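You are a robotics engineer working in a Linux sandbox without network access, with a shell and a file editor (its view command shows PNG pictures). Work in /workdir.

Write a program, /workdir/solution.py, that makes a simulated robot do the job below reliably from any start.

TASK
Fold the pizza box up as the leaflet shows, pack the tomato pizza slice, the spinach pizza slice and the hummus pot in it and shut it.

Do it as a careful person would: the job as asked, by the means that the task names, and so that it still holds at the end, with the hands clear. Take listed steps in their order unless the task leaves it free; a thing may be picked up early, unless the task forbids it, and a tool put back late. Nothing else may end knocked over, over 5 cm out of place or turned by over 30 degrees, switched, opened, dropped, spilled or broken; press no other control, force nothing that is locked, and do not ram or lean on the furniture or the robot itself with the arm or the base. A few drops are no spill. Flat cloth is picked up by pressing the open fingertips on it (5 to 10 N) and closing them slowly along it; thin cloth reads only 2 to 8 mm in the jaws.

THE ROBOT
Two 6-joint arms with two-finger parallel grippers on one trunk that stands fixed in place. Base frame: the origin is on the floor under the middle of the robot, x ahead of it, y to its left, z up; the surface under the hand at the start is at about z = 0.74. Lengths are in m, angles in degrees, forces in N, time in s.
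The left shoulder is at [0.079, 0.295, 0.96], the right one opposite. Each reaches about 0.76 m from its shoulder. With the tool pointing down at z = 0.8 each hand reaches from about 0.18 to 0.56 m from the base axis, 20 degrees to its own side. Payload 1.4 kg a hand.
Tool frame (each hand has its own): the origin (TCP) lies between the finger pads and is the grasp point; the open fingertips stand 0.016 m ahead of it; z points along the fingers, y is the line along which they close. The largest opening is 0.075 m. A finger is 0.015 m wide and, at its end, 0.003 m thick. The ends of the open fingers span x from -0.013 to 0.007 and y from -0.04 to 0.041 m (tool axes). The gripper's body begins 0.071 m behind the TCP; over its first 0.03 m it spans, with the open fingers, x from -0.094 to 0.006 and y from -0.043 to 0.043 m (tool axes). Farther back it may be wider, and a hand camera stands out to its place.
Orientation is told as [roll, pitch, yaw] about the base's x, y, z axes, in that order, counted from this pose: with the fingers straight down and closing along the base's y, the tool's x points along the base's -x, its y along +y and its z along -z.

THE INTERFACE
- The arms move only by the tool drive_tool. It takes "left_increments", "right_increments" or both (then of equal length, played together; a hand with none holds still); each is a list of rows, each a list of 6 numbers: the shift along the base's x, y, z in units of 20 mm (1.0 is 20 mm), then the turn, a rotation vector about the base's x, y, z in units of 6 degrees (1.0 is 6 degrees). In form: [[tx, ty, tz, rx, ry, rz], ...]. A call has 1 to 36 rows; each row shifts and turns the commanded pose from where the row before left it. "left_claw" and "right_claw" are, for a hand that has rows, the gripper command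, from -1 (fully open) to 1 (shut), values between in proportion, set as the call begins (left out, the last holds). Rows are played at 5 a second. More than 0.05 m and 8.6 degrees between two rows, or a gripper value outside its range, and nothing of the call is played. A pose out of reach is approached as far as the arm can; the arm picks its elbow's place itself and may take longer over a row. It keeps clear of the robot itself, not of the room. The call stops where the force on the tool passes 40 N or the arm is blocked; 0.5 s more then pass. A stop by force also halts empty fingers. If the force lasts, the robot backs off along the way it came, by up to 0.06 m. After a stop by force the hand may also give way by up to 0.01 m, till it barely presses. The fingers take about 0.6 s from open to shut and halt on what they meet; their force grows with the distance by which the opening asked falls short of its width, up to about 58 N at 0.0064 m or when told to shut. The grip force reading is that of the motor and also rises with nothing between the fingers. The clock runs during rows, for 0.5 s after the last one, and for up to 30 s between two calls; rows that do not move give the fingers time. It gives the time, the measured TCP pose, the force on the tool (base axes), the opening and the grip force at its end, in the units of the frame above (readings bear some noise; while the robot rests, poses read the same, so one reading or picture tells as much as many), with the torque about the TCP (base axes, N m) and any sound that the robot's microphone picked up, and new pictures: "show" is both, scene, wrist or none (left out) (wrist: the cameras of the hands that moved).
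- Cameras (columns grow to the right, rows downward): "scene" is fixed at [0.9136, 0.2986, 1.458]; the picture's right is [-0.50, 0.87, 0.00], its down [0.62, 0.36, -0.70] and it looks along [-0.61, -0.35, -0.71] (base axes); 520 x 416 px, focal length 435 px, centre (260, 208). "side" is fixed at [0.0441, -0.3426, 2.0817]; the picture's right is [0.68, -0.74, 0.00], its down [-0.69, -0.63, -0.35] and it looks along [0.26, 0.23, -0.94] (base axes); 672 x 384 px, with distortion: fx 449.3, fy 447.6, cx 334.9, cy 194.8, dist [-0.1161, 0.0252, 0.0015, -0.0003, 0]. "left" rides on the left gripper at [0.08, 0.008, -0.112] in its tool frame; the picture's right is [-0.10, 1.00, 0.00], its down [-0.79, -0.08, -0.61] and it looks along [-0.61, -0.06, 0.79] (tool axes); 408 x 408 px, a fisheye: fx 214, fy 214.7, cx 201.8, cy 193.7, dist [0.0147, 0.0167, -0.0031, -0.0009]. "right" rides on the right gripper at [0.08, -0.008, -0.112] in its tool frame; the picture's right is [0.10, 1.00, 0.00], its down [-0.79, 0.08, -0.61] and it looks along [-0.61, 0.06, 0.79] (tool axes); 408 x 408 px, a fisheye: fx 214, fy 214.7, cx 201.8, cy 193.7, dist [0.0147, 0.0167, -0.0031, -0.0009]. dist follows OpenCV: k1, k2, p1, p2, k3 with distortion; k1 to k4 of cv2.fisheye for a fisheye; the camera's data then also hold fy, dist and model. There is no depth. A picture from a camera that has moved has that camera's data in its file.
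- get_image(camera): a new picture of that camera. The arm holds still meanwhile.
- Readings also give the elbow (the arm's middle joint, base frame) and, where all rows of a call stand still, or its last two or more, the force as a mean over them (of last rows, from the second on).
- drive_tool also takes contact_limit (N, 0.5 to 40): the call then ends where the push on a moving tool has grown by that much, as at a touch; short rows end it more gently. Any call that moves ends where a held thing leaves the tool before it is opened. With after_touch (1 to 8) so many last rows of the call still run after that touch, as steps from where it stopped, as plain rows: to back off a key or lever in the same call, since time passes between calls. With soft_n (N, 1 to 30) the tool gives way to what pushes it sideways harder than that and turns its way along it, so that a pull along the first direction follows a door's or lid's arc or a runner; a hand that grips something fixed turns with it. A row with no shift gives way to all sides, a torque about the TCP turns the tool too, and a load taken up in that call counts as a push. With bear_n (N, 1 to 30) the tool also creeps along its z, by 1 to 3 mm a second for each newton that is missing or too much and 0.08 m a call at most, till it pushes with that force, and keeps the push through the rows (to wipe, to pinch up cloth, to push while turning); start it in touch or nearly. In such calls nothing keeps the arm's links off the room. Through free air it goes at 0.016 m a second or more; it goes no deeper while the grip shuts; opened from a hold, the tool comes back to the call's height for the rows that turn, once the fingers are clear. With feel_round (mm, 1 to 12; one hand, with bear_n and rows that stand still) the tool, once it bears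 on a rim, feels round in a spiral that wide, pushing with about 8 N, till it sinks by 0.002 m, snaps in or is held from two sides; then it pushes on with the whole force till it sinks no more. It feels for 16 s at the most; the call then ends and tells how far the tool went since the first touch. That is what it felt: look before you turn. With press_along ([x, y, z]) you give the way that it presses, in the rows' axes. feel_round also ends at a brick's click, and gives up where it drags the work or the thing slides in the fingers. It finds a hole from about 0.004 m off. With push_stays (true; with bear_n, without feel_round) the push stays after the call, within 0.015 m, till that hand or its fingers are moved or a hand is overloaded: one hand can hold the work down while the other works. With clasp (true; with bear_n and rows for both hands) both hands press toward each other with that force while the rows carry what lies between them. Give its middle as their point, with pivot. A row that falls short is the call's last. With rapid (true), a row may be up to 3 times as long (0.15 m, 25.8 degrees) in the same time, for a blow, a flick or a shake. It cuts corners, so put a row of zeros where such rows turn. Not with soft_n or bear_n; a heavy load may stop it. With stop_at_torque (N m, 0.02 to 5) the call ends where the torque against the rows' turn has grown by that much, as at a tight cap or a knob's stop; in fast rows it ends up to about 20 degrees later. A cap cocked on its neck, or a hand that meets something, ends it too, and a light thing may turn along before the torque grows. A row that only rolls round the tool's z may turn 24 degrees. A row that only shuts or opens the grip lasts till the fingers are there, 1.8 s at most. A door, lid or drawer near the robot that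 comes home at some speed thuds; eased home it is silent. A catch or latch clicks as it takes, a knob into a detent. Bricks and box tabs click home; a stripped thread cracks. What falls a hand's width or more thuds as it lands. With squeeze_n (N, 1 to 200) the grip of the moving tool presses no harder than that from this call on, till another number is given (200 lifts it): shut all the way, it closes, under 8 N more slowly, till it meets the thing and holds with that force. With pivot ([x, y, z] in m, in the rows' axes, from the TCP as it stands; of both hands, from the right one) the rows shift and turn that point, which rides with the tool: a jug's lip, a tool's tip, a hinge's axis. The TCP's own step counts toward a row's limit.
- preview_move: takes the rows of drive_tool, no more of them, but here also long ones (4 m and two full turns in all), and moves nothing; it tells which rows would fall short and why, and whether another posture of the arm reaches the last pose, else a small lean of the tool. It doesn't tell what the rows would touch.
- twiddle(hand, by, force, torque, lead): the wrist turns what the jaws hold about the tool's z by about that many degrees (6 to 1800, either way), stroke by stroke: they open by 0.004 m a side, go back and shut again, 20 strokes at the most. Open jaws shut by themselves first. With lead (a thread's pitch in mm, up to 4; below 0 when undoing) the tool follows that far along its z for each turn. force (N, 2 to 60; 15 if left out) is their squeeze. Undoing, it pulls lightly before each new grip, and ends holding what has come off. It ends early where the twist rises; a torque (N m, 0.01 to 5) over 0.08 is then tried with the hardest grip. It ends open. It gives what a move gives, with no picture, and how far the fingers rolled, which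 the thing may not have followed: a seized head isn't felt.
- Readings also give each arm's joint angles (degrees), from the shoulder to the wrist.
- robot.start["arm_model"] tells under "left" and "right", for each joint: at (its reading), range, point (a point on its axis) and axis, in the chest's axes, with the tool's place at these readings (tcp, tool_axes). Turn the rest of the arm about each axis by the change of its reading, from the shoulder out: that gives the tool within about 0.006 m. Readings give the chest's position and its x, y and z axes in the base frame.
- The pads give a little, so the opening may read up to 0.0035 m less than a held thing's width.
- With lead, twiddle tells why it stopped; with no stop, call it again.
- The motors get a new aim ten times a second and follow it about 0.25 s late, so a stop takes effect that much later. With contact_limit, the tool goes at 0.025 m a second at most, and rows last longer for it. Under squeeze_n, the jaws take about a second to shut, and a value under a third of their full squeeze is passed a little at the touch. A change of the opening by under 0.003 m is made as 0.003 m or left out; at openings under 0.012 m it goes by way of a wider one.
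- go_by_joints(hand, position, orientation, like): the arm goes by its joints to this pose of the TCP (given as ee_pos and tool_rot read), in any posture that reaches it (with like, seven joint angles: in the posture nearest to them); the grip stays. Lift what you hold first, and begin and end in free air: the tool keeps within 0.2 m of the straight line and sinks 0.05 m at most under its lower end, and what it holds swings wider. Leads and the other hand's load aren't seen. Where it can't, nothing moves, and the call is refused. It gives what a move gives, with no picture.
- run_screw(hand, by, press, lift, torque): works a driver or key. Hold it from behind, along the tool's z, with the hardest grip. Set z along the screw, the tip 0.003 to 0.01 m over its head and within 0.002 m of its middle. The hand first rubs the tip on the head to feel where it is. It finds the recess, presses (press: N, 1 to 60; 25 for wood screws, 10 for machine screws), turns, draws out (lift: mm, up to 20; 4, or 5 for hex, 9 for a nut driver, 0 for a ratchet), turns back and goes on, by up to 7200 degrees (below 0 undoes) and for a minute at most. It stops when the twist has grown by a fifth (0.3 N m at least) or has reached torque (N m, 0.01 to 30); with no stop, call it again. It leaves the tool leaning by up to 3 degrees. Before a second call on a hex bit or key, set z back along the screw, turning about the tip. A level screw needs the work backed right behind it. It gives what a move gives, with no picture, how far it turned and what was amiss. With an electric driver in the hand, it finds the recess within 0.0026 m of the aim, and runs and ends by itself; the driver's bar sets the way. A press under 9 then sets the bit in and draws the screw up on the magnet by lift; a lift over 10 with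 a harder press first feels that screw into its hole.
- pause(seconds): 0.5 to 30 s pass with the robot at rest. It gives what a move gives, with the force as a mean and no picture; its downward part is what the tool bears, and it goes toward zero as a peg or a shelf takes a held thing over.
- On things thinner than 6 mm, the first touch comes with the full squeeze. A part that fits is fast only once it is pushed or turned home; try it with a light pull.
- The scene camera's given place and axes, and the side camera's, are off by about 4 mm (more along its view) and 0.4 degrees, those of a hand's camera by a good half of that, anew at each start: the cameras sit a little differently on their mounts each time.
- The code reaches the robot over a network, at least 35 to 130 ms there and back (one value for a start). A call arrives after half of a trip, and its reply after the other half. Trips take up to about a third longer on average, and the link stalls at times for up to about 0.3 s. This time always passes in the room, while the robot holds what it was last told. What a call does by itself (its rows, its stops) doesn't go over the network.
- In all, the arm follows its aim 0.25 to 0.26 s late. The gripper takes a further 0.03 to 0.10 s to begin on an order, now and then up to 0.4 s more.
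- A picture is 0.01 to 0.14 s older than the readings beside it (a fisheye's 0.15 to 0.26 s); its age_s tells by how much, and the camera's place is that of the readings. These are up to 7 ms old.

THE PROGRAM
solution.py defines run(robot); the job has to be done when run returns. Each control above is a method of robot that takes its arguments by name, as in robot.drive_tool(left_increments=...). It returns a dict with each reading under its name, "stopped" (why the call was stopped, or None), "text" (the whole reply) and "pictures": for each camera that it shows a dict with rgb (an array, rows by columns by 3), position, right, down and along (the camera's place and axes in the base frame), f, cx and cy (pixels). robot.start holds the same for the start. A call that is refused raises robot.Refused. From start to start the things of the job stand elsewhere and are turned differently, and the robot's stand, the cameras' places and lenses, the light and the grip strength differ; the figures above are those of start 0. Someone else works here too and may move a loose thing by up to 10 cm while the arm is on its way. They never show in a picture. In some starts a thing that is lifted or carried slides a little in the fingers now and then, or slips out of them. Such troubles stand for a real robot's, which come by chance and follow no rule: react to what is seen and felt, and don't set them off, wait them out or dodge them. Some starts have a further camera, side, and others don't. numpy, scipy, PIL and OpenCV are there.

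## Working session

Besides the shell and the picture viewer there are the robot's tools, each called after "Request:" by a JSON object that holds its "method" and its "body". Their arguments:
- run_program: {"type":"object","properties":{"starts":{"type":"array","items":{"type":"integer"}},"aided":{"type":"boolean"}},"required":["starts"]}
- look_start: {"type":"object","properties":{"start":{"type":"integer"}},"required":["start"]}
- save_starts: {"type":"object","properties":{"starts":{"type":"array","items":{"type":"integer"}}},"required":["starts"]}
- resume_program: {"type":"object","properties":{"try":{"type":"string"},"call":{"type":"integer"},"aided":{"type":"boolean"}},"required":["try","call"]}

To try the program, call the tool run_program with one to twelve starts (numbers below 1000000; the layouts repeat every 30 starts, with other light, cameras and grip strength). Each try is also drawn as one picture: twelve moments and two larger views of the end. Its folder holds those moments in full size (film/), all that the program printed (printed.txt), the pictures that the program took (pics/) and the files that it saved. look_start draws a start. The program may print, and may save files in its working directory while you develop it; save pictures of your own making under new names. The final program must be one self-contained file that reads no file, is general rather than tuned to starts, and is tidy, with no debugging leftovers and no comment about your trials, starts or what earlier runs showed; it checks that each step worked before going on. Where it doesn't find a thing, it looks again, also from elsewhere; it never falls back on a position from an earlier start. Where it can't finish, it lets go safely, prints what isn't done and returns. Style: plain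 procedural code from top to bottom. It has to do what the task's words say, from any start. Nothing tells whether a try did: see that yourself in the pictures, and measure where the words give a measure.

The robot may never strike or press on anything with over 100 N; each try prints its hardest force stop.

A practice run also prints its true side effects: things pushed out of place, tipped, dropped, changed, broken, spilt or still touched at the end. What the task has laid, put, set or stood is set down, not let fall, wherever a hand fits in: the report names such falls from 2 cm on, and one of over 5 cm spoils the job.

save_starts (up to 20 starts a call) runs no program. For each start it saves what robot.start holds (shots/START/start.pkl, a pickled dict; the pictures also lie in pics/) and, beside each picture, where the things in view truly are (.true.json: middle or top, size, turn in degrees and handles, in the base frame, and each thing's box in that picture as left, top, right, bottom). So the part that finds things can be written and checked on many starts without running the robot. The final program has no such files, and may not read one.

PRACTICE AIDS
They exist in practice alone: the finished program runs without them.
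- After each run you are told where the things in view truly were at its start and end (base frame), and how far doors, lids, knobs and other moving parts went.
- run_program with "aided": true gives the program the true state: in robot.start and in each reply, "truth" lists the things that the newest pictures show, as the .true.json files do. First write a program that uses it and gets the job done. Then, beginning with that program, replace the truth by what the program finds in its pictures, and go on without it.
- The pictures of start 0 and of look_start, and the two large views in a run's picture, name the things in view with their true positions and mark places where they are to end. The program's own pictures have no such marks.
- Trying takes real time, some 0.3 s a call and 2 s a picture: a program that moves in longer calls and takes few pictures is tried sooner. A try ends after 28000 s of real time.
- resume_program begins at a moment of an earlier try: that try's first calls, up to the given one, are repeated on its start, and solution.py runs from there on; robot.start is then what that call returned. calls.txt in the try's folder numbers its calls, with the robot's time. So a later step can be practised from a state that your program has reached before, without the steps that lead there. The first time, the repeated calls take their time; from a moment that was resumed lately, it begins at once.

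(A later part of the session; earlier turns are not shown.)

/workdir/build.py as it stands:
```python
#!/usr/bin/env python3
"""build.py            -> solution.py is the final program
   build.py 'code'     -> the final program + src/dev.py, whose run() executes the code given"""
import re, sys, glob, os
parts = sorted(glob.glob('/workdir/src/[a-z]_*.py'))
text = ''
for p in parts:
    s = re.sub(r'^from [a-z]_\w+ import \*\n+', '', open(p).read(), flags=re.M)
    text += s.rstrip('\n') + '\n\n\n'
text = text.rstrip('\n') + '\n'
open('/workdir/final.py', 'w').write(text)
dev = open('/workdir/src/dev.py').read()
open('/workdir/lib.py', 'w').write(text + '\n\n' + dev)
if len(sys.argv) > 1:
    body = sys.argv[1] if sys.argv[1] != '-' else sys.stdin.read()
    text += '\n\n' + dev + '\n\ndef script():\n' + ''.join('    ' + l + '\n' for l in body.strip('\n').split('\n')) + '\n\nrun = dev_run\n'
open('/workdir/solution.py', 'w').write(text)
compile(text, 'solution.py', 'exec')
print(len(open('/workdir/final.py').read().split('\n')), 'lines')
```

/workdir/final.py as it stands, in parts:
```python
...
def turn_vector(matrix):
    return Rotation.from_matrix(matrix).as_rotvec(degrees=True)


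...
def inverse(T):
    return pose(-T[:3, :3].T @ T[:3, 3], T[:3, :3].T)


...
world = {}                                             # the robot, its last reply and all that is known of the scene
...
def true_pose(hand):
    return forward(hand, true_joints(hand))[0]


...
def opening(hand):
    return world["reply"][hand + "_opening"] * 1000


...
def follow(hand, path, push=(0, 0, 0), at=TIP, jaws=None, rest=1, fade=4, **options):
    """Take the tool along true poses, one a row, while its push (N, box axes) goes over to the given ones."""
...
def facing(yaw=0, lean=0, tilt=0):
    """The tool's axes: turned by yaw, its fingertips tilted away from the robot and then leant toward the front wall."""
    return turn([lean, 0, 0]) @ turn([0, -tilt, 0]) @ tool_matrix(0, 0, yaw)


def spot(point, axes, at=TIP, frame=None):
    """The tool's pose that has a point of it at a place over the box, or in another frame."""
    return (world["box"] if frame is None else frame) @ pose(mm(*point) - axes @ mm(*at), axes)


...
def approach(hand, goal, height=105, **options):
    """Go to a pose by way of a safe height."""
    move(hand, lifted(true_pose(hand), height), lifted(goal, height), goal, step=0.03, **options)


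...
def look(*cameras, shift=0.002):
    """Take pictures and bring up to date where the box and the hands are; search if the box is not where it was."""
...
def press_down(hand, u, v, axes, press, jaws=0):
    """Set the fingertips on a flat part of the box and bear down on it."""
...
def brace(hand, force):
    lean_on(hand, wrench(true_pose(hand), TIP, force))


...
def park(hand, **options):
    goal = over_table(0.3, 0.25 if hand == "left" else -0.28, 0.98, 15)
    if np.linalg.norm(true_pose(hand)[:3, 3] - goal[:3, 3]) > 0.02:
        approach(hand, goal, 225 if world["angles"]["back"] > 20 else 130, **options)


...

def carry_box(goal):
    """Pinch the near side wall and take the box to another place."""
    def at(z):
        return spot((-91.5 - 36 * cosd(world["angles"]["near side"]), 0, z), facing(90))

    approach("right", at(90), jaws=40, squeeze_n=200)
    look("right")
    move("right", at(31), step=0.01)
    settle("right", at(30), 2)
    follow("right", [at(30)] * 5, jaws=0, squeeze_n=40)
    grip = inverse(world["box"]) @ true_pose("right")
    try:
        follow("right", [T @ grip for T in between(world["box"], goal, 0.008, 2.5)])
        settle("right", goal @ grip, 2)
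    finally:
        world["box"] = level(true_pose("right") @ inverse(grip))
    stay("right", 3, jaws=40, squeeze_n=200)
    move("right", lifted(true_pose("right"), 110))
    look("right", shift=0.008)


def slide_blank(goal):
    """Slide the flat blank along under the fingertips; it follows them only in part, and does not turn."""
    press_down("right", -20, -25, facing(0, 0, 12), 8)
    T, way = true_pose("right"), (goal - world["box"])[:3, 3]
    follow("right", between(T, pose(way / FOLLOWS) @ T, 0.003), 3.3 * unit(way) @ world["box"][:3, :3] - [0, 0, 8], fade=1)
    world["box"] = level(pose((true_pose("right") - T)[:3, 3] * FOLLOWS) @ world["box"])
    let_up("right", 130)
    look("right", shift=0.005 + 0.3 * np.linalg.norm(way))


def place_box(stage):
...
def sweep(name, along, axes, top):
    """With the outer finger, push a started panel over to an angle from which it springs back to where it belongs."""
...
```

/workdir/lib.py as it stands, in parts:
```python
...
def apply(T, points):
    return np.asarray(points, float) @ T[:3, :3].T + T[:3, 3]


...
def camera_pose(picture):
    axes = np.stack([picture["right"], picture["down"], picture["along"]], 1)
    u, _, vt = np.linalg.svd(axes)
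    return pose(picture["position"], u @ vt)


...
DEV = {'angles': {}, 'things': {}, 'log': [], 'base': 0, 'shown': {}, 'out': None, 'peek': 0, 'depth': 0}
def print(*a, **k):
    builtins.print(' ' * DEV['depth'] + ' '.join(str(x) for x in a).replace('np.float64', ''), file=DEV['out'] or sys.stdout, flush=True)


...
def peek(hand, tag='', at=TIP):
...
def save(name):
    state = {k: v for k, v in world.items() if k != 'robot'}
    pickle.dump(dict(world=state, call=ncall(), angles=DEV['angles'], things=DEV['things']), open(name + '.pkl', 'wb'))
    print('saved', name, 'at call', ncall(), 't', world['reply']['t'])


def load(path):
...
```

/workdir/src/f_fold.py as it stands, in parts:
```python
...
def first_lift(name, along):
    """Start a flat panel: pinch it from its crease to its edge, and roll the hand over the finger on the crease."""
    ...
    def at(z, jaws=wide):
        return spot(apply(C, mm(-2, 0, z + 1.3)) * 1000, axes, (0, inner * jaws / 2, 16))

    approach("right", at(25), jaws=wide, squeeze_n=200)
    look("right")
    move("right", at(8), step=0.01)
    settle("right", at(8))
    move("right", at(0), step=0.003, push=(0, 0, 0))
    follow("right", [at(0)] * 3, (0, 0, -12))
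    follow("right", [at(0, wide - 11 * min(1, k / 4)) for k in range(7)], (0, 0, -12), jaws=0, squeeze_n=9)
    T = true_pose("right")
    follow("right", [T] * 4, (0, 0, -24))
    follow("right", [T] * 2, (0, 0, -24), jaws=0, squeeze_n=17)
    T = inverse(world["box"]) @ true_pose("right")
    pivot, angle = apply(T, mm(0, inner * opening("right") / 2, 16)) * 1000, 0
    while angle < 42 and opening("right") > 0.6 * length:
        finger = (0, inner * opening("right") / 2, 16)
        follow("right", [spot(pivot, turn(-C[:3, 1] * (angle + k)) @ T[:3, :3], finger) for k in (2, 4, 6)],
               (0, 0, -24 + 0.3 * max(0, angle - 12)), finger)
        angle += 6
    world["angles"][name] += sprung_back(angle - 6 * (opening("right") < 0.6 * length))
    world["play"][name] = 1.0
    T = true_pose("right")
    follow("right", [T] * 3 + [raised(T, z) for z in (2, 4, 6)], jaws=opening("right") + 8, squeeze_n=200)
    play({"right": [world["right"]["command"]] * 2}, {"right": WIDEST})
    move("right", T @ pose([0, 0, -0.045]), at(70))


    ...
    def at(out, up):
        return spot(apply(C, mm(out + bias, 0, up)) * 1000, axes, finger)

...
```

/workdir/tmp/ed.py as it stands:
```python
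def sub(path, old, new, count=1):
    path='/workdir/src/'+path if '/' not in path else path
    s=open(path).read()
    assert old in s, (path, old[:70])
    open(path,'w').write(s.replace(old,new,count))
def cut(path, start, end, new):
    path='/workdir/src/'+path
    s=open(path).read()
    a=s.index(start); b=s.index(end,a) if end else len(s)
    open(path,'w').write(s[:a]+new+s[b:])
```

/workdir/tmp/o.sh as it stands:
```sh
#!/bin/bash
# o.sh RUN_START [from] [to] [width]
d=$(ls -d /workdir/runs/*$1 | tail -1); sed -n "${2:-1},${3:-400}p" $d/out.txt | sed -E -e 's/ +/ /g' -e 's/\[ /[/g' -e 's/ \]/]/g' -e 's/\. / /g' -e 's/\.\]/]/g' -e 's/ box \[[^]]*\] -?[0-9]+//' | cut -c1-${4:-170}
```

```bash
cd /workdir && python3 - <<'EOF'
import sys; sys.path.insert(0,'tmp')
from ed import *
sub('f_fold.py', """    follow("right", [at(0)] * 3, (0, 0, -12))
""", """    follow("right", [at(0)] * 3, (0, 0, -12))
    peek("right", "down", (0, inner * opening("right") / 2, 16))
""")
sub('f_fold.py', """    T = true_pose("right")
    follow("right", [T] * 4, (0, 0, -24))
    follow("right", [T] * 2, (0, 0, -24), jaws=0, squeeze_n=17)
""", """    peek("right", "pinch", (0, inner * opening("right") / 2, 16))
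    T = true_pose("right")
    follow("right", [T] * 4, (0, 0, -24))
    follow("right", [T] * 2, (0, 0, -24), jaws=0, squeeze_n=17)
    peek("right", "firm", (0, inner * opening("right") / 2, 16))
""")
sub('f_fold.py', """        angle += 6
""", """        angle += 6
        peek("right", f"{angle} {turn_vector((inverse(world['box']) @ true_pose('right'))[:3, :3] @ T[:3, :3].T)}", finger)
""")
EOF
./build.py - <<'EOF'
load('087_start*/0[56]_fold_front')
place_box('lid')
park('left')
save('a')
DEV['peek'] = 1
first_lift('near wing', -220)
look('right')
EOF
```

```text
2104 lines
```

Request:
{"method": "resume_program", "body": {"try": "087_start0", "call": 362, "aided": true}}

```text
start 0: the program ran to its end; ended at 774 s after 42 calls; force stops 0; side effects: none; picture: runs/095_start0/film.png
truly, at the start (base frame, m): pizza box middle [0.342, -0.09, 0.741], turned 169.0 degrees; tomato pizza slice middle [0.26, 0.268, 0.748], turned 170.0 degrees; pizza box inside top [0.342, -0.092, 0.743], turned 169.0 degrees; spinach pizza slice middle [0.411, 0.136, 0.748], turned -100.0 degrees; hummus pot middle [0.58, 0.241, 0.75], turned 59.0 degrees; pan support middle [0.359, 0.294, 0.781], turned 90.0 degrees; pan support middle [0.403, 0.294, 0.781], turned 90.0 degrees; pan support middle [0.447, 0.294, 0.781], turned 90.0 degrees; pizza box right side middle [0.228, -0.068, 0.741], turned to 0.0 degrees (shut 90.0, open 0.0); drying block middle [0.425, 0.308, 0.752], turned -90.0 degrees; pizza box right front ear middle [0.249, 0.037, 0.741], turned to -0.0 degrees (shut 90.0, open 0.0); pan support middle [0.491, 0.294, 0.781], turned 90.0 degrees; pizza box right back ear middle [0.208, -0.172, 0.741], turned to 0.0 degrees (shut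 90.0, open 0.0); pizza box front wall middle [0.363, 0.014, 0.741], turned to -0.0 degrees (shut 90.0, open 0.0); pizza box back wall middle [0.322, -0.195, 0.741], turned to -0.0 degrees (shut 90.0, open 0.0); pizza box wall top middle [0.368, 0.041, 0.741], turned to -0.0 degrees (shut 90.0, open 0.0)
truly, at the end (base frame, m): pizza box middle [0.371, -0.045, 0.742], turned -174.0 degrees; tomato pizza slice middle [0.26, 0.268, 0.748], turned 170.0 degrees; pizza box inside top [0.371, -0.047, 0.743], turned -174.0 degrees; spinach pizza slice middle [0.411, 0.136, 0.748], turned -100.0 degrees; hummus pot middle [0.58, 0.241, 0.75], turned 59.0 degrees; pizza box right lid wing middle [0.287, -0.265, 0.746], turned to 13.9 degrees (shut 90.0, open 0.0); pizza box lid middle [0.392, -0.252, 0.741], turned to 0.0 degrees (shut 90.0, open 0.0); pizza box right back ear middle [0.315, -0.133, 0.766], turned to 83.6 degrees (shut 90.0, open 0.0); pizza box lid flap middle [0.401, -0.348, 0.742], turned to 0.3 degrees (shut 90.0, open 0.0); pizza box back wall middle [0.382, -0.151, 0.742], turned to -0.0 degrees (shut 90.0, open 0.0); pan support middle [0.359, 0.294, 0.781], turned 90.0 degrees; pan support middle [0.403, 0.294, 0.781], turned 90.0 degrees; pizza box right side middle [0.28, -0.054, 0.766], turned to 90.1 degrees (shut 90.0, open 0.0); pizza box left back ear middle [0.443, -0.12, 0.766], turned to 82.5 degrees (shut 90.0, open 0.0); pizza box left lid wing middle [0.497, -0.244, 0.742], turned to 0.1 degrees (shut 90.0, open 0.0); pan support middle [0.447, 0.294, 0.781], turned 90.0 degrees
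truly, parts that move: pizza box right side turns from 90 (shut) to 0 (open) degrees: 0 at the start, 0 to 90.1 on the way, 90.1 at the end; pizza box right front ear turns from 90 (shut) to 0 (open) degrees: -0 at the start, -0 to -0 on the way, -0 at the end; pizza box right back ear turns from 90 (shut) to 0 (open) degrees: 0 at the start, 0 to 83.6 on the way, 83.6 at the end; pizza box front wall turns from 90 (shut) to 0 (open) degrees: -0 at the start, -0 to 89.5 on the way, 89.5 at the end; pizza box back wall turns from 90 (shut) to 0 (open) degrees: -0 at the start, -0.1 to 0.1 on the way, -0 at the end; pizza box wall top turns from 90 (shut) to 0 (open) degrees: -0 at the start, -0 to 81 on the way, 81 at the end; pizza box inner wall turns from 90 (shut) to 0 (open) degrees: 98.1 at the start, 98.1 to 98.1 on the way, 98.1 at the end; pizza box left side turns from 90 (shut) to 0 (open) degrees: 89.4 at the start, 89.4 to 89.4 on the way, 89.4 at the end
```

```bash
cd /workdir && tmp/o.sh 095_start0 5 100 150; ls runs/095_start0/pics | tail -14 | tr '\n' ' '; cat tmp/show.py | head -30
```

```text
saved a at call 373 t 735.8
> first_lift near wing -220
 look#2 right 0.78 corr [3 2 3] err [-3 -7] -0.5 
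 (box [371 -46] 5) down r at [-88.1 -221.4 3.9] F [0 0 -12] w 52.9/0 
 pinch r at [-88.9 -221.6 4] F [0 0 -12] w 38.2/10 
 firm r at [-89.4 -222 4.1] F [0 0 -24] w 37.4/13 
 6 [-0.1 6.1 0.1] r at [-89.6 -222.3 4.9] F [0 0 -24] w 37.4/13 {nw: 7}
 12 [-0.2 12.2 0.1] r at [-89.7 -222.3 5.8] F [0 0 -24] w 37.0/16 {nw: 12}
 18 [-0.7 18.4 0.1] r at [-90.4 -222.1 6.9] F [0 0 -24] w 36.9/16 {nw: 18}
 24 [-0.2 24.6 -0] r at [-90.6 -222 8.2] F [0 0 -22.2] w 36.3/17 {nw: 24}
 30 [-0.3 30.3 0.2] r at [-90.7 -221.8 9.4] F [0 0 -20.4] w 36.3/17 {nw: 30}
 36 [-0.1 36.4 0] r at [-89.7 -221.6 10.8] F [0 0 -18.6] w 36.2/16 {nw: 36}
 42 [-0.3 42.1 0.1] r at [-89 -221.2 12] F [0 0 -16.8] w 36.2/16 {nw: 41}
look#3 right 0.75 corr [-0 -0 1] err [-3 -7] -1.4 {nw: 14} 
end: call 404 t 773.8 real 41 s cpu 2 s
439_right.json 439_right.png 441_right.json 441_right.png 443_right.json 443_right.png 445_right.json 445_right.png 447_right.json 447_right.png 449_right.json 449_right.png 453_right.json 453_right.png """show.py RUN k1 k2 ... : pictures of logged looks with the fitted (green) and true (red) edges"""
import sys; sys.path.insert(0,'/workdir')
from lib import *
from PIL import Image
def draw(v, box, angles, true=None, scale=2):
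    im=cv2.resize(v['picture']['rgb'],None,fx=scale,fy=scale,interpolation=cv2.INTER_CUBIC).copy()
    for A,col in ((true,(255,0,0)),(angles,(0,255,0))):
        if A is None: continue
        _,_,px,_,_,bare=visible_edges(v,placed_panels(box,A),EDGES)
        for p in px: cv2.circle(im,tuple(((p+.5)*scale-.5).round().astype(int).tolist()),1,col,-1)
    return im
def sheet(ims, cols=3, size=560):
    W=Image.new('RGB',(size*min(cols,len(ims)),size*((len(ims)+cols-1)//cols)))
    for k,i in enumerate(ims):
        i=Image.fromarray(i); i.thumbnail((size,size),Image.LANCZOS); W.paste(i,(size*(k%cols),size*(k//cols)))
    W.save('/workdir/tmp/m.png')
if __name__=='__main__':
    ims=[]
    for a in sys.argv[1:]:
        if '_' in a: L=pickle.load(open(f'/workdir/runs/{a}/log.pkl','rb')); continue
        l=L[int(a)]
        for v in l['views']: ims.append(draw(v,l['box'],l['angles'],{**l['angles'],**l['true_angles']}))
    sheet(ims)
```

```bash
cd /workdir && ./build.py - <<'EOF'
load('095_start0/a')
first_lift('near wing', -220)
approach("right", spot((60, -260, 110), facing(90, 12)))
press_down("left", 0, -58, facing(0, -20, 8), 23)
brace("left", (-2.5, 0, -23))
save('b')
DEV['peek'] = 1
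sweep('near wing', -187, facing(90, 12), 165)
look('right')
EOF
```

```text
2104 lines
```

Request:
{"method": "resume_program", "body": {"try": "095_start0", "call": 373, "aided": true}}

```text
start 0: the program ran to its end; ended at 835 s after 73 calls; force stops 0; side effects: pz box is still touched; picture: runs/096_start0/film.png
truly, at the start (base frame, m): pizza box middle [0.342, -0.09, 0.741], turned 169.0 degrees; tomato pizza slice middle [0.26, 0.268, 0.748], turned 170.0 degrees; pizza box inside top [0.342, -0.092, 0.743], turned 169.0 degrees; spinach pizza slice middle [0.411, 0.136, 0.748], turned -100.0 degrees; hummus pot middle [0.58, 0.241, 0.75], turned 59.0 degrees; pan support middle [0.359, 0.294, 0.781], turned 90.0 degrees; pan support middle [0.403, 0.294, 0.781], turned 90.0 degrees; pan support middle [0.447, 0.294, 0.781], turned 90.0 degrees; pizza box right side middle [0.228, -0.068, 0.741], turned to 0.0 degrees (shut 90.0, open 0.0); drying block middle [0.425, 0.308, 0.752], turned -90.0 degrees; pizza box right front ear middle [0.249, 0.037, 0.741], turned to -0.0 degrees (shut 90.0, open 0.0); pan support middle [0.491, 0.294, 0.781], turned 90.0 degrees; pizza box right back ear middle [0.208, -0.172, 0.741], turned to 0.0 degrees (shut 90.0, open 0.0); pizza box front wall middle [0.363, 0.014, 0.741], turned to -0.0 degrees (shut 90.0, open 0.0); pizza box back wall middle [0.322, -0.195, 0.741], turned to -0.0 degrees (shut 90.0, open 0.0); pizza box wall top middle [0.368, 0.041, 0.741], turned to -0.0 degrees (shut 90.0, open 0.0)
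truly, at the end (base frame, m): pizza box middle [0.371, -0.045, 0.741], turned -171.0 degrees; tomato pizza slice middle [0.26, 0.268, 0.748], turned 170.0 degrees; pizza box inside top [0.372, -0.047, 0.743], turned -171.0 degrees; spinach pizza slice middle [0.411, 0.136, 0.748], turned -100.0 degrees; hummus pot middle [0.58, 0.241, 0.75], turned 59.0 degrees; pizza box back wall middle [0.387, -0.15, 0.741], turned to 0.1 degrees (shut 90.0, open 0.0); pizza box right back ear middle [0.32, -0.135, 0.766], turned to 83.5 degrees (shut 90.0, open 0.0); pizza box left back ear middle [0.447, -0.116, 0.766], turned to 82.5 degrees (shut 90.0, open 0.0); pizza box right lid wing middle [0.304, -0.268, 0.756], turned to 48.6 degrees (shut 90.0, open 0.0); pizza box right side middle [0.281, -0.059, 0.766], turned to 90.0 degrees (shut 90.0, open 0.0); pizza box left side middle [0.462, -0.031, 0.766], turned to 89.3 degrees (shut 90.0, open 0.0); pizza box inner wall middle [0.36, 0.029, 0.767], turned to 98.0 degrees (shut 90.0, open 0.0); pizza box lid middle [0.402, -0.25, 0.742], turned to -0.1 degrees (shut 90.0, open 0.0); pizza box front wall middle [0.359, 0.036, 0.766], turned to 89.5 degrees (shut 90.0, open 0.0); pizza box wall top middle [0.36, 0.033, 0.791], turned to 81.0 degrees (shut 90.0, open 0.0); pizza box right front ear middle [0.298, 0.023, 0.766], turned to 89.6 degrees (shut 90.0, open 0.0)
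truly, parts that move: pizza box right side turns from 90 (shut) to 0 (open) degrees: 0 at the start, 0 to 90.1 on the way, 90 at the end; pizza box right front ear turns from 90 (shut) to 0 (open) degrees: -0 at the start, -0 to 89.6 on the way, 89.6 at the end; pizza box right back ear turns from 90 (shut) to 0 (open) degrees: 0 at the start, 0 to 83.6 on the way, 83.5 at the end; pizza box front wall turns from 90 (shut) to 0 (open) degrees: -0 at the start, -0 to 89.5 on the way, 89.5 at the end; pizza box back wall turns from 90 (shut) to 0 (open) degrees: -0 at the start, -0.1 to 4.2 on the way, 0.1 at the end; pizza box wall top turns from 90 (shut) to 0 (open) degrees: -0 at the start, -0 to 81 on the way, 81 at the end; pizza box inner wall turns from 90 (shut) to 0 (open) degrees: 98.1 at the start, 98 to 98.1 on the way, 98 at the end; pizza box left side turns from 90 (shut) to 0 (open) degrees: 89.4 at the start, 89.3 to 89.4 on the way, 89.3 at the end
```

```bash
cd /workdir && tmp/o.sh 096_start0 1 100 150 | grep -A40 "saved b" | sed -E 's/ w [0-9./]*//'; ls runs/096_start0/pics/*.png | tail -3
```

```text
saved b at call 401 t 787.3
> sweep near wing -187 165
 look#2 right 0.74 corr [-1 -0 1] err [-3 -4] -1.3 
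 a 32 x 0.8 [32.8 9.6] r at [-122.8 -187.7 10.9] F [4.2 0 0.5] {nw: 26}
 a 43 x 0.3 [30.6 16.9] r at [-120.6 -186.8 18.2] F [4 -0 0.8] {back: 2, nw: 32}
 a 48 x 0.1 [28.9 20.1] r at [-118.9 -187.7 21.4] F [3.9 -0 0] {nw: 35}
 a 52 x 0.4 [27.3 22.8] r at [-117.3 -187.5 24.1] F [4.1 -0 -0.2] {nw: 37}
 a 55 x 0.7 [25.2 23.6] r at [-115.2 -188.4 24.9] F [4.1 -0 0.3] 
 a 59 x 1.1 [23.1 26.1] r at [-113.1 -187.6 27.4] F [4.3 -0 0.4] {nw: 40}
 a 59 x 1.3 [22 24.7] r at [-112 -189.5 26] F [4.5 -0 0.3] 
 a 66 x 1.9 [18.7 27.9] r at [-108.7 -188.2 29.2] F [5 0 0.4] {nw: 46}
 a 70 x 2.0 [15 28.3] r at [-105 -189.9 29.6] F [5.1 -0 0.2] {nw: 52}
 a 84 x 2.1 [5.2 29.8] r at [-95.2 -190.1 31.1] F [5.2 0 0.1] {back: 0, nw: 67}
 a 107 x 1.7 [-8.2 32] r at [-81.8 -190.5 33.3] F [5.8 -0 -1.2] {nw: 88}
 a 113 x 0.7 [-10.6 27.6] r at [-79.4 -189.6 28.9] F [3 -0 -3.8] {nw: 91}
 a 116 x 0.8 [-10.2 24.1] r at [-79.8 -187.6 25.4] F [3.7 -0 -3.3] 
 a 120 x 1.2 [-9.5 19.4] r at [-80.5 -190 20.7] F [4.4 -0 -3.9] {nw: 88}
 a 125 x 1.5 [-9.2 15.3] r at [-80.8 -187.6 16.6] F [5.2 0 -5.1] 
 a 137 x 1.6 [-9.4 10.5] r at [-80.6 -189.9 11.8] F [5.5 -0 -6.5] 
 a 168 x 1.3 [-9.5 3.4] r at [-80.5 -187.5 4.7] F [4.9 0 -8.8] {nw: 86}
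look#3 right 0.82 corr [-2 -1 -1] err [-1 -5] -2.8 {nw: 49} 
end: call 446 t 835.2 real 70 s cpu 2 s
runs/096_start0/pics/492_right.png
runs/096_start0/pics/495_right.png
runs/096_start0/pics/498_right.png
```

```bash
cd /workdir && for s in 0 1 2 3 5 6 7; do echo "$s: $(grep -hE '^ *> ' runs/087_start$s/out.txt | sed -E 's/^> /|/; s/^ *> //; s/ -?[0-9]+//g; s/press_down.*//; s/first_lift /L:/; s/sweep /S:/; s/twist_ear.*/T/; s/carry_box/C/; s/slide_blank/B/; s/raise_//; s/ pizza slice//; s/ +$//; s/^(fetch|put).*//; s/^pick.*/p/; s/^draw_in.*/d/; s/near /n/; s/far /f/' | tr '\n' ' ' | tr -s ' ')"; done; tmp/o.sh 087_start0 1 400 150 | sed -n '/raise_far_side/,/fold_ears/p' | grep -A2 sweep
```

```text
0: |survey |near_side B B L:nside S:nside |far_side C L:fside L:inner |far_side L:fside S:fside |fold_ears T T T T |fold_front C scoop prebend roll seat |lid_parts C L:fwing L:nwing L:flap S:nwing S:flap |lid_parts L:fwing |clear_hands |lid_parts C L:fwing S:fwing S:nwing |clear_hands |clear_hands 
1: |survey |near_side B L:nside |near_side L:nside |near_side L:nside S:nside |far_side C L:fside L:inner S:fside |fold_ears C T T T T |fold_ears C C C C T T |fold_ears C C C C T T |clear_hands 
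2: |survey |near_side B L:nside S:nside |far_side L:fside L:inner S:fside |fold_ears C T T T T |fold_front C scoop prebend roll seat |lid_parts C L:fwing L:nwing L:flap S:fwing S:nwing |lid_parts L:flap S:flap |stand_back back |pack tomato p |pack spinach p p p p p p p p |pack spinach p p p p p p p p |pack spinach p p p p p p p p |pack spinach p p p p p p p p |clear_hands 
3: |survey |near_side B L:nside S:nside |far_side L:fside L:inner S:fside |fold_ears C T T T T |fold_front scoop prebend roll seat |lid_parts C L:fwing |clear_hands |lid_parts L:fwing |clear_hands |lid_parts L:fwing L:nwing L:flap S:fwing S:nwing S:flap |clear_hands 
5: |survey |near_side B L:nside S:nside |far_side C L:fside L:inner S:fside |fold_ears T T T T |fold_front scoop prebend roll seat |lid_parts C L:fwing L:nwing L:flap S:fwing S:nwing S:flap |lid_parts S:nwing |stand_back back |pack tomato p |pack spinach p |pack hummus pot p |pack hummus pot p p p |shut_lid lower_lid tuck |clear_hands 
6: |survey |near_side B L:nside S:nside |far_side C L:fside |clear_hands |far_side L:fside L:inner S:fside |fold_ears T T T T |fold_front C scoop prebend roll seat |lid_parts C L:fwing L:nwing L:flap |clear_hands |clear_hands 
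7: |survey |near_side B B L:nside S:nside |far_side C L:fside L:inner S:fside |fold_ears C T T T T |fold_front C scoop prebend roll seat |lid_parts C L:fwing L:nwing L:flap S:fwing S:flap |lid_parts L:nwing S:nwing |stand_back back |pack tomato p |pack spinach d d d d d d d d |pack spinach d d d d d d d d |pack spinach d d d d d d d d |pack spinach d d d d d d d d |clear_hands 
 > sweep far side -35 155
 look#16 right 0.64 corr [-0 -0 2] err [-1 -5] -0.0 
 look#17 right 0.69 corr [-0 2 -2] err [1 -5] 0.8 {ns: 89, fbe: -12, ffe: -12, fs: 87} OFF {fs: 92/87}
```

```bash
cd /workdir && n=$(grep -n "raise_lid_parts" runs/087_start6/out.txt | head -1 | cut -d: -f1); sed -n "$n,+14p" runs/087_start6/out.txt | cut -c1-150 | sed -E 's/ +/ /g'; python3 - <<'EOF'
import pickle,glob
for s in range(8):
    w=pickle.load(open(f'/workdir/runs/087_start{s}/01_survey.pkl','rb'))['world']
    print(s, round(w['near edge'],3), round(w['wall'],3), round(w['far limit'],3))
EOF
ls runs/087_start6/pics/*.png | tail -22 | xargs -n1 basename | tr '\n' ' '
```

```text
> raise_lid_parts 
 station lid 0.380 -0.050 10 cost 0, here 200
 > carry_box 
 look#36 right 0.72 corr [ 1. -1. -2.] box [0.397, -0.18] 7 err [-0. 4.] 0.8 
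 look#37 right 0.76 corr [-1. -1. 1.] box [0.383, -0.056] 8 err [-6. 8.] 1.0 
 station lid 0.380 -0.050 10 cost 0, here 32
 > first_lift far wing -220
 look#38 right 0.67 corr [-1. 1. 2.] box [0.383, -0.056] 8 err [-6. 7.] 1.2 
 > first_lift near wing -220
 look#39 right 0.70 corr [-2. -1. -0.] box [0.383, -0.056] 8 err [-6. 8.] 1.2 {fw: 17} 
 NOTE heard: thud
 > first_lift flap 0
 ! Halted the box was not seen
 ! Halted the box was not seen
> clear_hands 
0 0.18 -0.534 0.531
1 0.242 -0.582 0.669
2 0.28 -0.682 0.664
3 0.194 -0.584 0.599
4 0.274 -0.476 0.737
5 0.188 -0.518 0.644
6 0.32 -0.622 0.659
7 0.28 -0.678 0.664
384_left.png 417_left.png 430_left.png 433_right.png 444_right.png 446_right.png 469_right.png 485_right.png 486_scene.png 487_side.png 493_left.png 494_right.png 495_scene.png 496_side.png 498_left.png 499_right.png 500_scene.png 501_side.png 503_left.png 504_right.png 505_scene.png 506_side.png 
```

```bash
cd /workdir && python3 - <<'EOF'
from PIL import Image
d='/workdir/runs/087_start6/'
import glob
print(sorted(glob.glob(d+'film/*'))[-5:])
ims=[Image.open(d+'pics/'+n).convert('RGB') for n in ('469_right.png','485_right.png','486_scene.png')]
W=Image.new('RGB',(1200,400))
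for k,i in enumerate(ims):
    i.thumbnail((400,400)); W.paste(i,(400*k,0))
W.save('tmp/m.png')
EOF
```

```text
['/workdir/runs/087_start6/film/07_499s.png', '/workdir/runs/087_start6/film/08_615s.png', '/workdir/runs/087_start6/film/09_722s.png', '/workdir/runs/087_start6/film/10_835s.png', '/workdir/runs/087_start6/film/11_848s.png']
```

View /workdir/tmp/m.png

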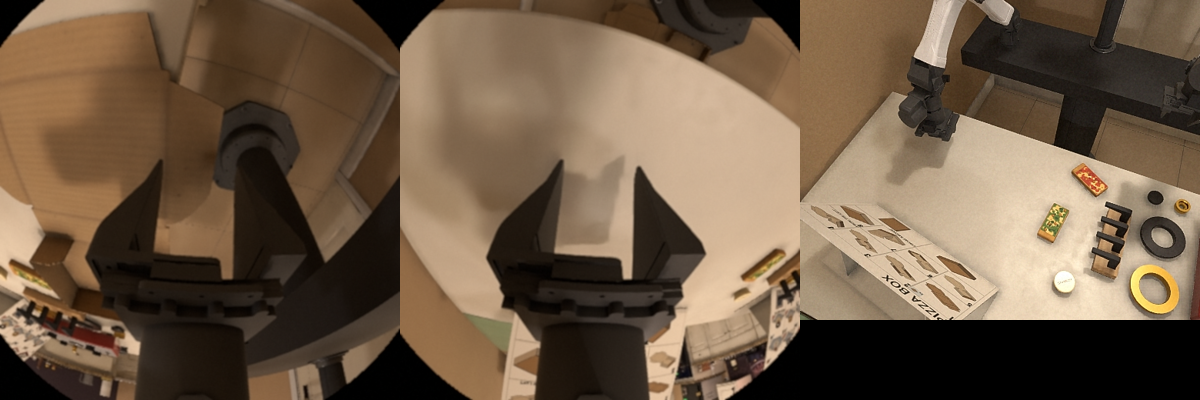

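```bash
cd /workdir && sed -n '/fold_ears/,$p' runs/087_start1/out.txt | head -42 | sed -E 's/ +/ /g; s/\[ /[/g; s/\. / /g; s/\.\]/]/g; s/hand out of reach, approached as far as the arm can//' | cut -c1-175
```

```text
> fold_ears 
 station ears 0.370 -0.123 12 cost 0, here 20
 > carry_box 
 look#17 right 0.70 corr [-2 -5 -4] box [0.365, -0.165] 7 err [11 -1] -0.4 
 look#18 right 0.72 corr [1 0 -1] box [0.358, -0.127] 12 err [14 -1] -0.3 
 > press_down left 55 172 16
 look#19 left 0.82 corr [-1 -1 3] box [0.358, -0.127] 12 err [15 -2] -0.7 
 > twist_ear far back ear
 look#20 right 0.68 corr [1 6 5] box [0.358, -0.126] 13 err [12 -6] -1.8 {top: -4, inner: 6} OFF {bend: 14/2}
 look#21 right 0.70 corr [0 0 2] box [0.357, -0.126] 12 err [14 -3] -1.7 {fbe: 83} OFF {bend: 13/0}
 > twist_ear near back ear
 look#22 right 0.74 corr [-2 0 -6] box [0.357, -0.126] 12 err [14 -6] -1.2 OFF {bend: 13/0}
 look#23 right 0.80 corr [-1 0 3] box [0.362, -0.126] 14 err [15 -3] -2.3 {nbe: 83, front: -3} OFF {bend: 10/3}
 > twist_ear near front ear
 look#24 right 0.62 corr [4 -4 -1] box [0.362, -0.126] 14 err [14 -0] -2.2 OFF {ffe: -25/-30, bend: 10/3}
 NOTE right : row 3 (row 3: the arm would meet the robot's body; short by 0.009 m and 0.0 degrees)
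 look#25 right 0.74 corr [-1 -0 1] box [0.362, -0.126] 14 err [13 -4] -2.4 OFF {ffe: -26/-30, bend: 9/3}
 > twist_ear far front ear
 look#26 right 0.59 corr [0 1 3] box [0.362, -0.126] 14 err [11 -6] -2.4 OFF {bend: 9/3}
 look#27 right 0.71 corr [-0 1 -2] box [0.362, -0.126] 14 err [10 -8] -2.2 {ffe: -28} OFF {bend: 8/3}
saved 06_fold_ears at call 292 t 568.6
> fold_ears 
 station ears 0.370 -0.123 12 cost 0, here 15
 > carry_box 
 look#28 right 0.75 corr [-3 -4 -3] box [0.362, -0.126] 14 err [11 -5] -2.5 {front: -1, top: -2, inner: 10} 
 look#29 right 0.76 corr [1 0 -1] box [0.362, -0.126] 14 err [11 -8] -3.0 
 station ears 0.370 -0.123 12 cost 0, here 17
 > carry_box 
 look#30 right 0.73 corr [0 -1 1] box [0.362, -0.126] 14 err [11 -7] -3.1 
 look#31 right 0.75 corr [0 0 -1] box [0.362, -0.126] 14 err [12 -10] -3.5 
 station ears 0.370 -0.123 12 cost 0, here 12
 > carry_box 
 look#32 right 0.74 corr [-0 -1 -0] box [0.362, -0.126] 14 err [13 -8] -3.6 
 look#33 right 0.76 corr [-0 0 0] box [0.362, -0.126] 14 err [12 -11] -3.8 
 station ears 0.370 -0.123 12 cost 0, here 24
 > carry_box 
 look#34 right 0.76 corr [0 -1 -0] box [0.362, -0.126] 14 err [12 -10] -3.8 
 look#35 right 0.75 corr [0 0 -0] box [0.362, -0.126] 14 err [12 -13] -4.0 
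 > press_down left 55 172 16
 look#36 left 0.83 corr [-0 -6 -1] box [0.362, -0.126] 14 err [11 -8] -2.3 
 > twist_ear near front ear
 look#37 right 0.70 corr [-1 -1 1] box [0.362, -0.125] 14 err [11 -8] -2.8 {top: -4, inner: 6} OFF {bend: 7/2}
```

```bash
cd /workdir && python3 tmp/show.py 087_start1 24 26 28 && python3 - <<'EOF'
import sys; sys.path.insert(0,'/workdir')
from lib import *
from PIL import Image
im=Image.open('tmp/m.png'); im.thumbnail((1260,420)); im.save('tmp/m.png')
L=pickle.load(open('runs/087_start1/log.pkl','rb'))
for k in (17,22,24,25,26,27,28,29,30):
    l=L[k]; v=l['views'][0]
    P=inverse(l['box'])@v['pose']; Q=inverse(l['true_box'])@camera_pose(v['picture'])
    print(k,l['call'],(P[:3,3]*1000).round(0),(Q[:3,3]*1000).round(0), (apply(inverse(l['box']),v['centre'])*1000).round(0))
EOF
```

```text
17 217 [-87. -90. 213.] [-78. -83. 212.] [-95.  -6. 106.]
22 249 [-98. -29. 187.] [-111.  -23.  184.] [-102. -111.   83.]
24 263 [-78.  25. 194.] [-68.  35. 199.] [-98. 108.  84.]
25 275 [-133.   70.  257.] [-134.   67.  256.] [-54.  74. 143.]
26 277 [113. 199. 228.] [103. 206. 232.] [115. 117. 115.]
27 289 [-27.  62. 250.] [-26.  56. 252.] [ 52.  70. 140.]
28 295 [-88. -95. 244.] [-80. -87. 244.] [-92. -12. 135.]
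29 309 [ -87. -107.  266.] [ -79. -102.  266.] [-92. -28. 156.]
30 311 [-85. -92. 246.] [-76. -84. 246.] [-92. -11. 135.]
```

View /workdir/tmp/m.png

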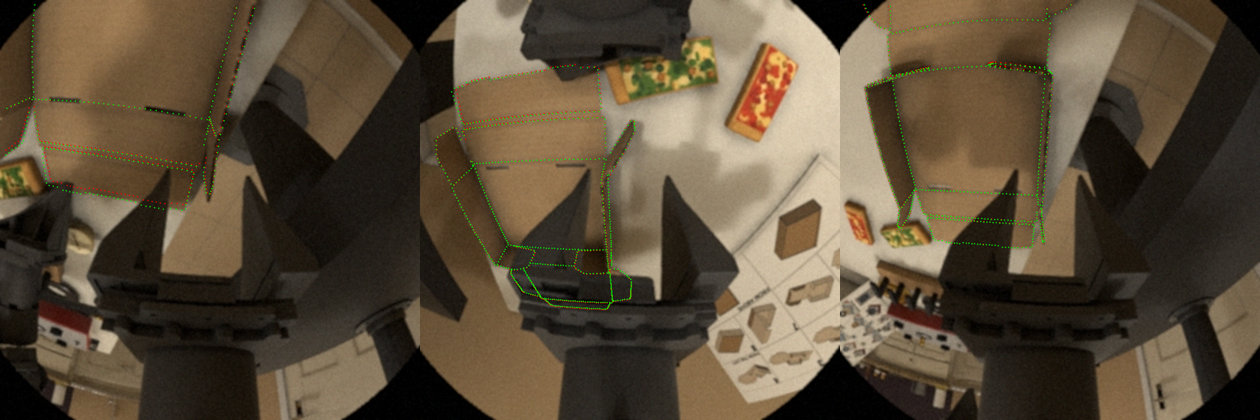

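```bash
cd /workdir && ./build.py - <<'EOF'
world['box'] = np.eye(4)
R = world['robot']
def go(rows, tag):
    a = world['reply']
    r = world['reply'] = R.robot.drive_tool(right_increments=rows)
    print(tag, 'asked', np.sum(rows, 0)[:3] * 20, 'went', (np.array(r['right_ee_pos']) - a['right_ee_pos']) * 1000, 'dt', round(r['t'] - a['t'], 1), [l for l in r['text'].split('\n') if 'reach' in l or 'command' in l], r['stopped'])
def home():
    r = world['reply'] = R.go_by_joints(hand='right', position=[0.27, -0.05, 0.83], orientation=[0, 0, 0])
    print('home', r['right_ee_pos'], r['right_tool_rot'])
home()
go([[-0.5, 0, 0, 0, 0, 0]] * 4 + [[0, -1, 0, 0, 0, 0]] * 3, 'in 40, aside 60')
go([[1, 0, 0, 0, 0, 0]] * 2, 'out 40')
home()
go([[-0.5, 0, 0, 0, 0, 0]] * 14 + [[0.5, 0, 0, 0, 0, 0]] * 14, 'in 140, out 140')
home()
go([[-0.5, 0, 0, 0, 0, 0]] * 14 + [[0] * 6] * 2, 'in 140, rest')
go([[1, 0, 0, 0, 0, 0]] * 2, 'out 40')
home()
go([[1, 0, 0, 0, 0, 0]] * 20 + [[-1, 0, 0, 0, 0, 0]] * 20 and [[1.5, 0, 0, 0, 0, 0]] * 14 + [[-1.5, 0, 0, 0, 0, 0]] * 14, 'far 420, back')
home()
go([[1.5, 0, 0, 0, 0, 0]] * 14 + [[0] * 6] * 2, 'far 420, rest')
go([[-1.5, 0, 0, 0, 0, 0]] * 4, 'back 120')
EOF
```

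```text
2104 lines
```

Request:
{"method": "run_program", "body": {"starts": [4], "aided": true}}

```text
start 4: the program ran to its end; ended at 20 s after 13 calls; force stops 0; side effects: none; picture: runs/097_start4/film.png
truly, at the start (base frame, m): pizza box middle [0.491, -0.015, 0.741], turned -158.0 degrees; tomato pizza slice middle [0.382, 0.283, 0.748], turned -16.0 degrees; pizza box inside top [0.492, -0.017, 0.743], turned -158.0 degrees; spinach pizza slice middle [0.521, 0.248, 0.748], turned -113.0 degrees; hummus pot middle [0.633, 0.173, 0.75], turned 75.0 degrees; pizza box right front ear middle [0.344, 0.041, 0.741], turned to -0.0 degrees (shut 90.0, open 0.0); pizza box right side middle [0.384, -0.059, 0.741], turned to 0.0 degrees (shut 90.0, open 0.0); pizza box right back ear middle [0.423, -0.157, 0.741], turned to 0.0 degrees (shut 90.0, open 0.0); pizza box front wall middle [0.452, 0.083, 0.741], turned to -0.0 degrees (shut 90.0, open 0.0); pizza box wall top middle [0.441, 0.109, 0.741], turned to -0.0 degrees (shut 90.0, open 0.0); pan support middle [0.459, 0.344, 0.781], turned 90.0 degrees; pizza box inner wall middle [0.431, 0.135, 0.741], turned to 0.0 degrees (shut 90.0, open 0.0); pan support middle [0.503, 0.344, 0.781], turned 90.0 degrees; pizza box back wall middle [0.531, -0.114, 0.741], turned to -0.0 degrees (shut 90.0, open 0.0); small enamel disc middle [0.348, 0.44, 0.747], turned -90.0 degrees; pan support middle [0.547, 0.344, 0.781], turned 90.0 degrees
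truly, at the end (base frame, m): pizza box middle [0.491, -0.015, 0.741], turned -158.0 degrees; tomato pizza slice middle [0.382, 0.283, 0.748], turned -16.0 degrees; pizza box inside top [0.492, -0.017, 0.743], turned -158.0 degrees; spinach pizza slice middle [0.521, 0.248, 0.748], turned -113.0 degrees; hummus pot middle [0.633, 0.173, 0.75], turned 75.0 degrees; pizza box right side middle [0.384, -0.059, 0.741], turned to 0.0 degrees (shut 90.0, open 0.0); pizza box right front ear middle [0.344, 0.041, 0.741], turned to -0.0 degrees (shut 90.0, open 0.0); pizza box right back ear middle [0.423, -0.157, 0.741], turned to 0.0 degrees (shut 90.0, open 0.0); pizza box front wall middle [0.452, 0.083, 0.741], turned to -0.0 degrees (shut 90.0, open 0.0); pizza box wall top middle [0.441, 0.109, 0.741], turned to -0.0 degrees (shut 90.0, open 0.0); pizza box back wall middle [0.531, -0.114, 0.741], turned to -0.0 degrees (shut 90.0, open 0.0); pizza box inner wall middle [0.431, 0.135, 0.741], turned to 0.0 degrees (shut 90.0, open 0.0); pizza box right lid wing middle [0.471, -0.25, 0.741], turned to 0.0 degrees (shut 90.0, open 0.0); pizza box lid middle [0.568, -0.208, 0.741], turned to 0.0 degrees (shut 90.0, open 0.0); pizza box left side middle [0.599, 0.028, 0.741], turned to 0.0 degrees (shut 90.0, open 0.0); pizza box left front ear middle [0.559, 0.128, 0.741], turned to -0.0 degrees (shut 90.0, open 0.0)
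truly, parts that move: pizza box right front ear turns from 90 (shut) to 0 (open) degrees: -0 at the start, -0 to -0 on the way, -0 at the end; pizza box right side turns from 90 (shut) to 0 (open) degrees: 0 at the start, 0 to 0 on the way, 0 at the end; pizza box right back ear turns from 90 (shut) to 0 (open) degrees: 0 at the start, 0 to 0 on the way, 0 at the end; pizza box front wall turns from 90 (shut) to 0 (open) degrees: -0 at the start, -0 to -0 on the way, -0 at the end; pizza box wall top turns from 90 (shut) to 0 (open) degrees: -0 at the start, -0 to -0 on the way, -0 at the end; pizza box inner wall turns from 90 (shut) to 0 (open) degrees: 0 at the start, 0 to 0 on the way, 0 at the end; pizza box back wall turns from 90 (shut) to 0 (open) degrees: -0 at the start, -0 to -0 on the way, -0 at the end; pizza box right lid wing turns from 90 (shut) to 0 (open) degrees: 0 at the start, 0 to 0 on the way, 0 at the end
```

```bash
cd /workdir && tmp/o.sh 097_start4 1 60 420
```

```text
home [0.2595, -0.0566, 0.8334] [-1.8, 2.3, -0.2]
in 40, aside 60 asked [-40 -60 0] went [-33.4 -53.2 -6] dt 1.9 [] None
out 40 asked [40 0 0] went [43.7 2.3 4.5] dt 1.0 [] None
home [0.2732, -0.0479, 0.8329] [1.5, -1.4, 1.4]
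in 140, out 140 asked [0 0 0] went [-101.9 -3.8 -5.4] dt 2.7 ["right hand out of reach, approached as far as the arm can: row 11 (row 11: the arm would meet the robot's body; short by 0.01 m and 0.0 degrees)"] None
home [0.2742, -0.0454, 0.8329] [1.6, -1.5, -1.8]
in 140, rest asked [-140 0 0] went [-102.8 -6.9 -4.9] dt 2.8 ["right hand out of reach, approached as far as the arm can: row 11 (row 11: the arm would meet the robot's body; short by 0.008 m and 0.0 degrees)"] None
out 40 asked [40 0 0] went [36.6 2.3 4.8] dt 0.9 [] None
home [0.2721, -0.0455, 0.8327] [1.4, -1.4, -1.1]
far 420, back asked [0 0 0] went [214.6 -1.2 8.6] dt 2.1 ['right hand out of reach, approached as far as the arm can: row 8 (row 8: joint 4 at its end (1 is at the shoulder); short by 0.029 m and 0.0 degrees)'] None
home [0.2634, -0.0588, 0.8239] [-2.0, 2.1, 0.6]
far 420, rest asked [420 0 0] went [225.1 17.5 11.7] dt 2.0 ['right hand out of reach, approached as far as the arm can: row 7 (row 7: joint 4 at its end (1 is at the shoulder); short by 0.004 m and 0.0 degrees)'] None
back 120 asked [-120 0 0] went [-138.8 -16.3 -14.9] dt 1.3 [] None
end: call 13 t 20.2 real 7 s cpu 1 s
```

```bash
cd /workdir && f() { sed -n '/pack spinach/,$p' runs/087_start$1/out.txt | head -$2 | sed -E 's/ +/ /g; s/\[ /[/g; s/\. / /g; s/\.\]/]/g; s/ pizza slice//' | cut -c1-150; }; f 2 16; echo; f 7 16; grep -c NOTE runs/087_start*/out.txt | tr '\n' ' '; grep -h "NOTE.*reach" runs/087_start*/out.txt | sed -E 's/.*\(row [0-9]+: //; s/; short.*//' | sort | uniq -c
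```

```text
> pack spinach
 > fetch spinach
 grip 1.1 [592.7 50 ] 10 35
 > pick spinach 35
 food#9 spinac 0.04 MISSED err [-4 -18] -6
 food#10 spinac 0.04 MISSED err [-4 -18] -6
 food#11 spinac 1.70 err [3 -1] 1
 grip 0.7 [593.9 50.2] 12 35
 > pick spinach 35
 food#14 spinac 0.07 MISSED err [-11 -14] 3
 food#15 spinac 0.09 MISSED err [-12 -14] -175
 food#16 spinac 1.68 err [2 -1] 1
 grip 1.0 [593.2 50.1] 12 35
 > pick spinach 35
 food#19 spinac 0.04 MISSED err [-3 -17] -5
 food#20 spinac 0.02 MISSED err [-26 -35] -66

> pack spinach
 > fetch spinach
 grip -93.0 [689.7 51.9] 118 0
 > draw_in spinach
 grip -93.0 [693.3 61.4] 117 0
 > draw_in spinach
 grip -93.0 [692.3 60.9] 117 0
 > draw_in spinach
 grip -93.0 [689.8 67.1] 116 0
 > draw_in spinach
 grip -93.0 [691.5 62.2] 115 0
 > draw_in spinach
 grip -93.0 [694 61.9] 116 0
 > draw_in spinach
 grip -93.0 [697.7 60.1] 116 0
 > draw_in spinach
runs/087_start0/out.txt:1 runs/087_start1/out.txt:1 runs/087_start2/out.txt:1 runs/087_start3/out.txt:1 runs/087_start4/out.txt:0 runs/087_start5/out.txt:1 runs/087_start6/out.txt:2 runs/087_start7/out.txt:2       1 joint 4 at its end (1 is at the shoulder)
      1 the arm would meet the robot's body
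```

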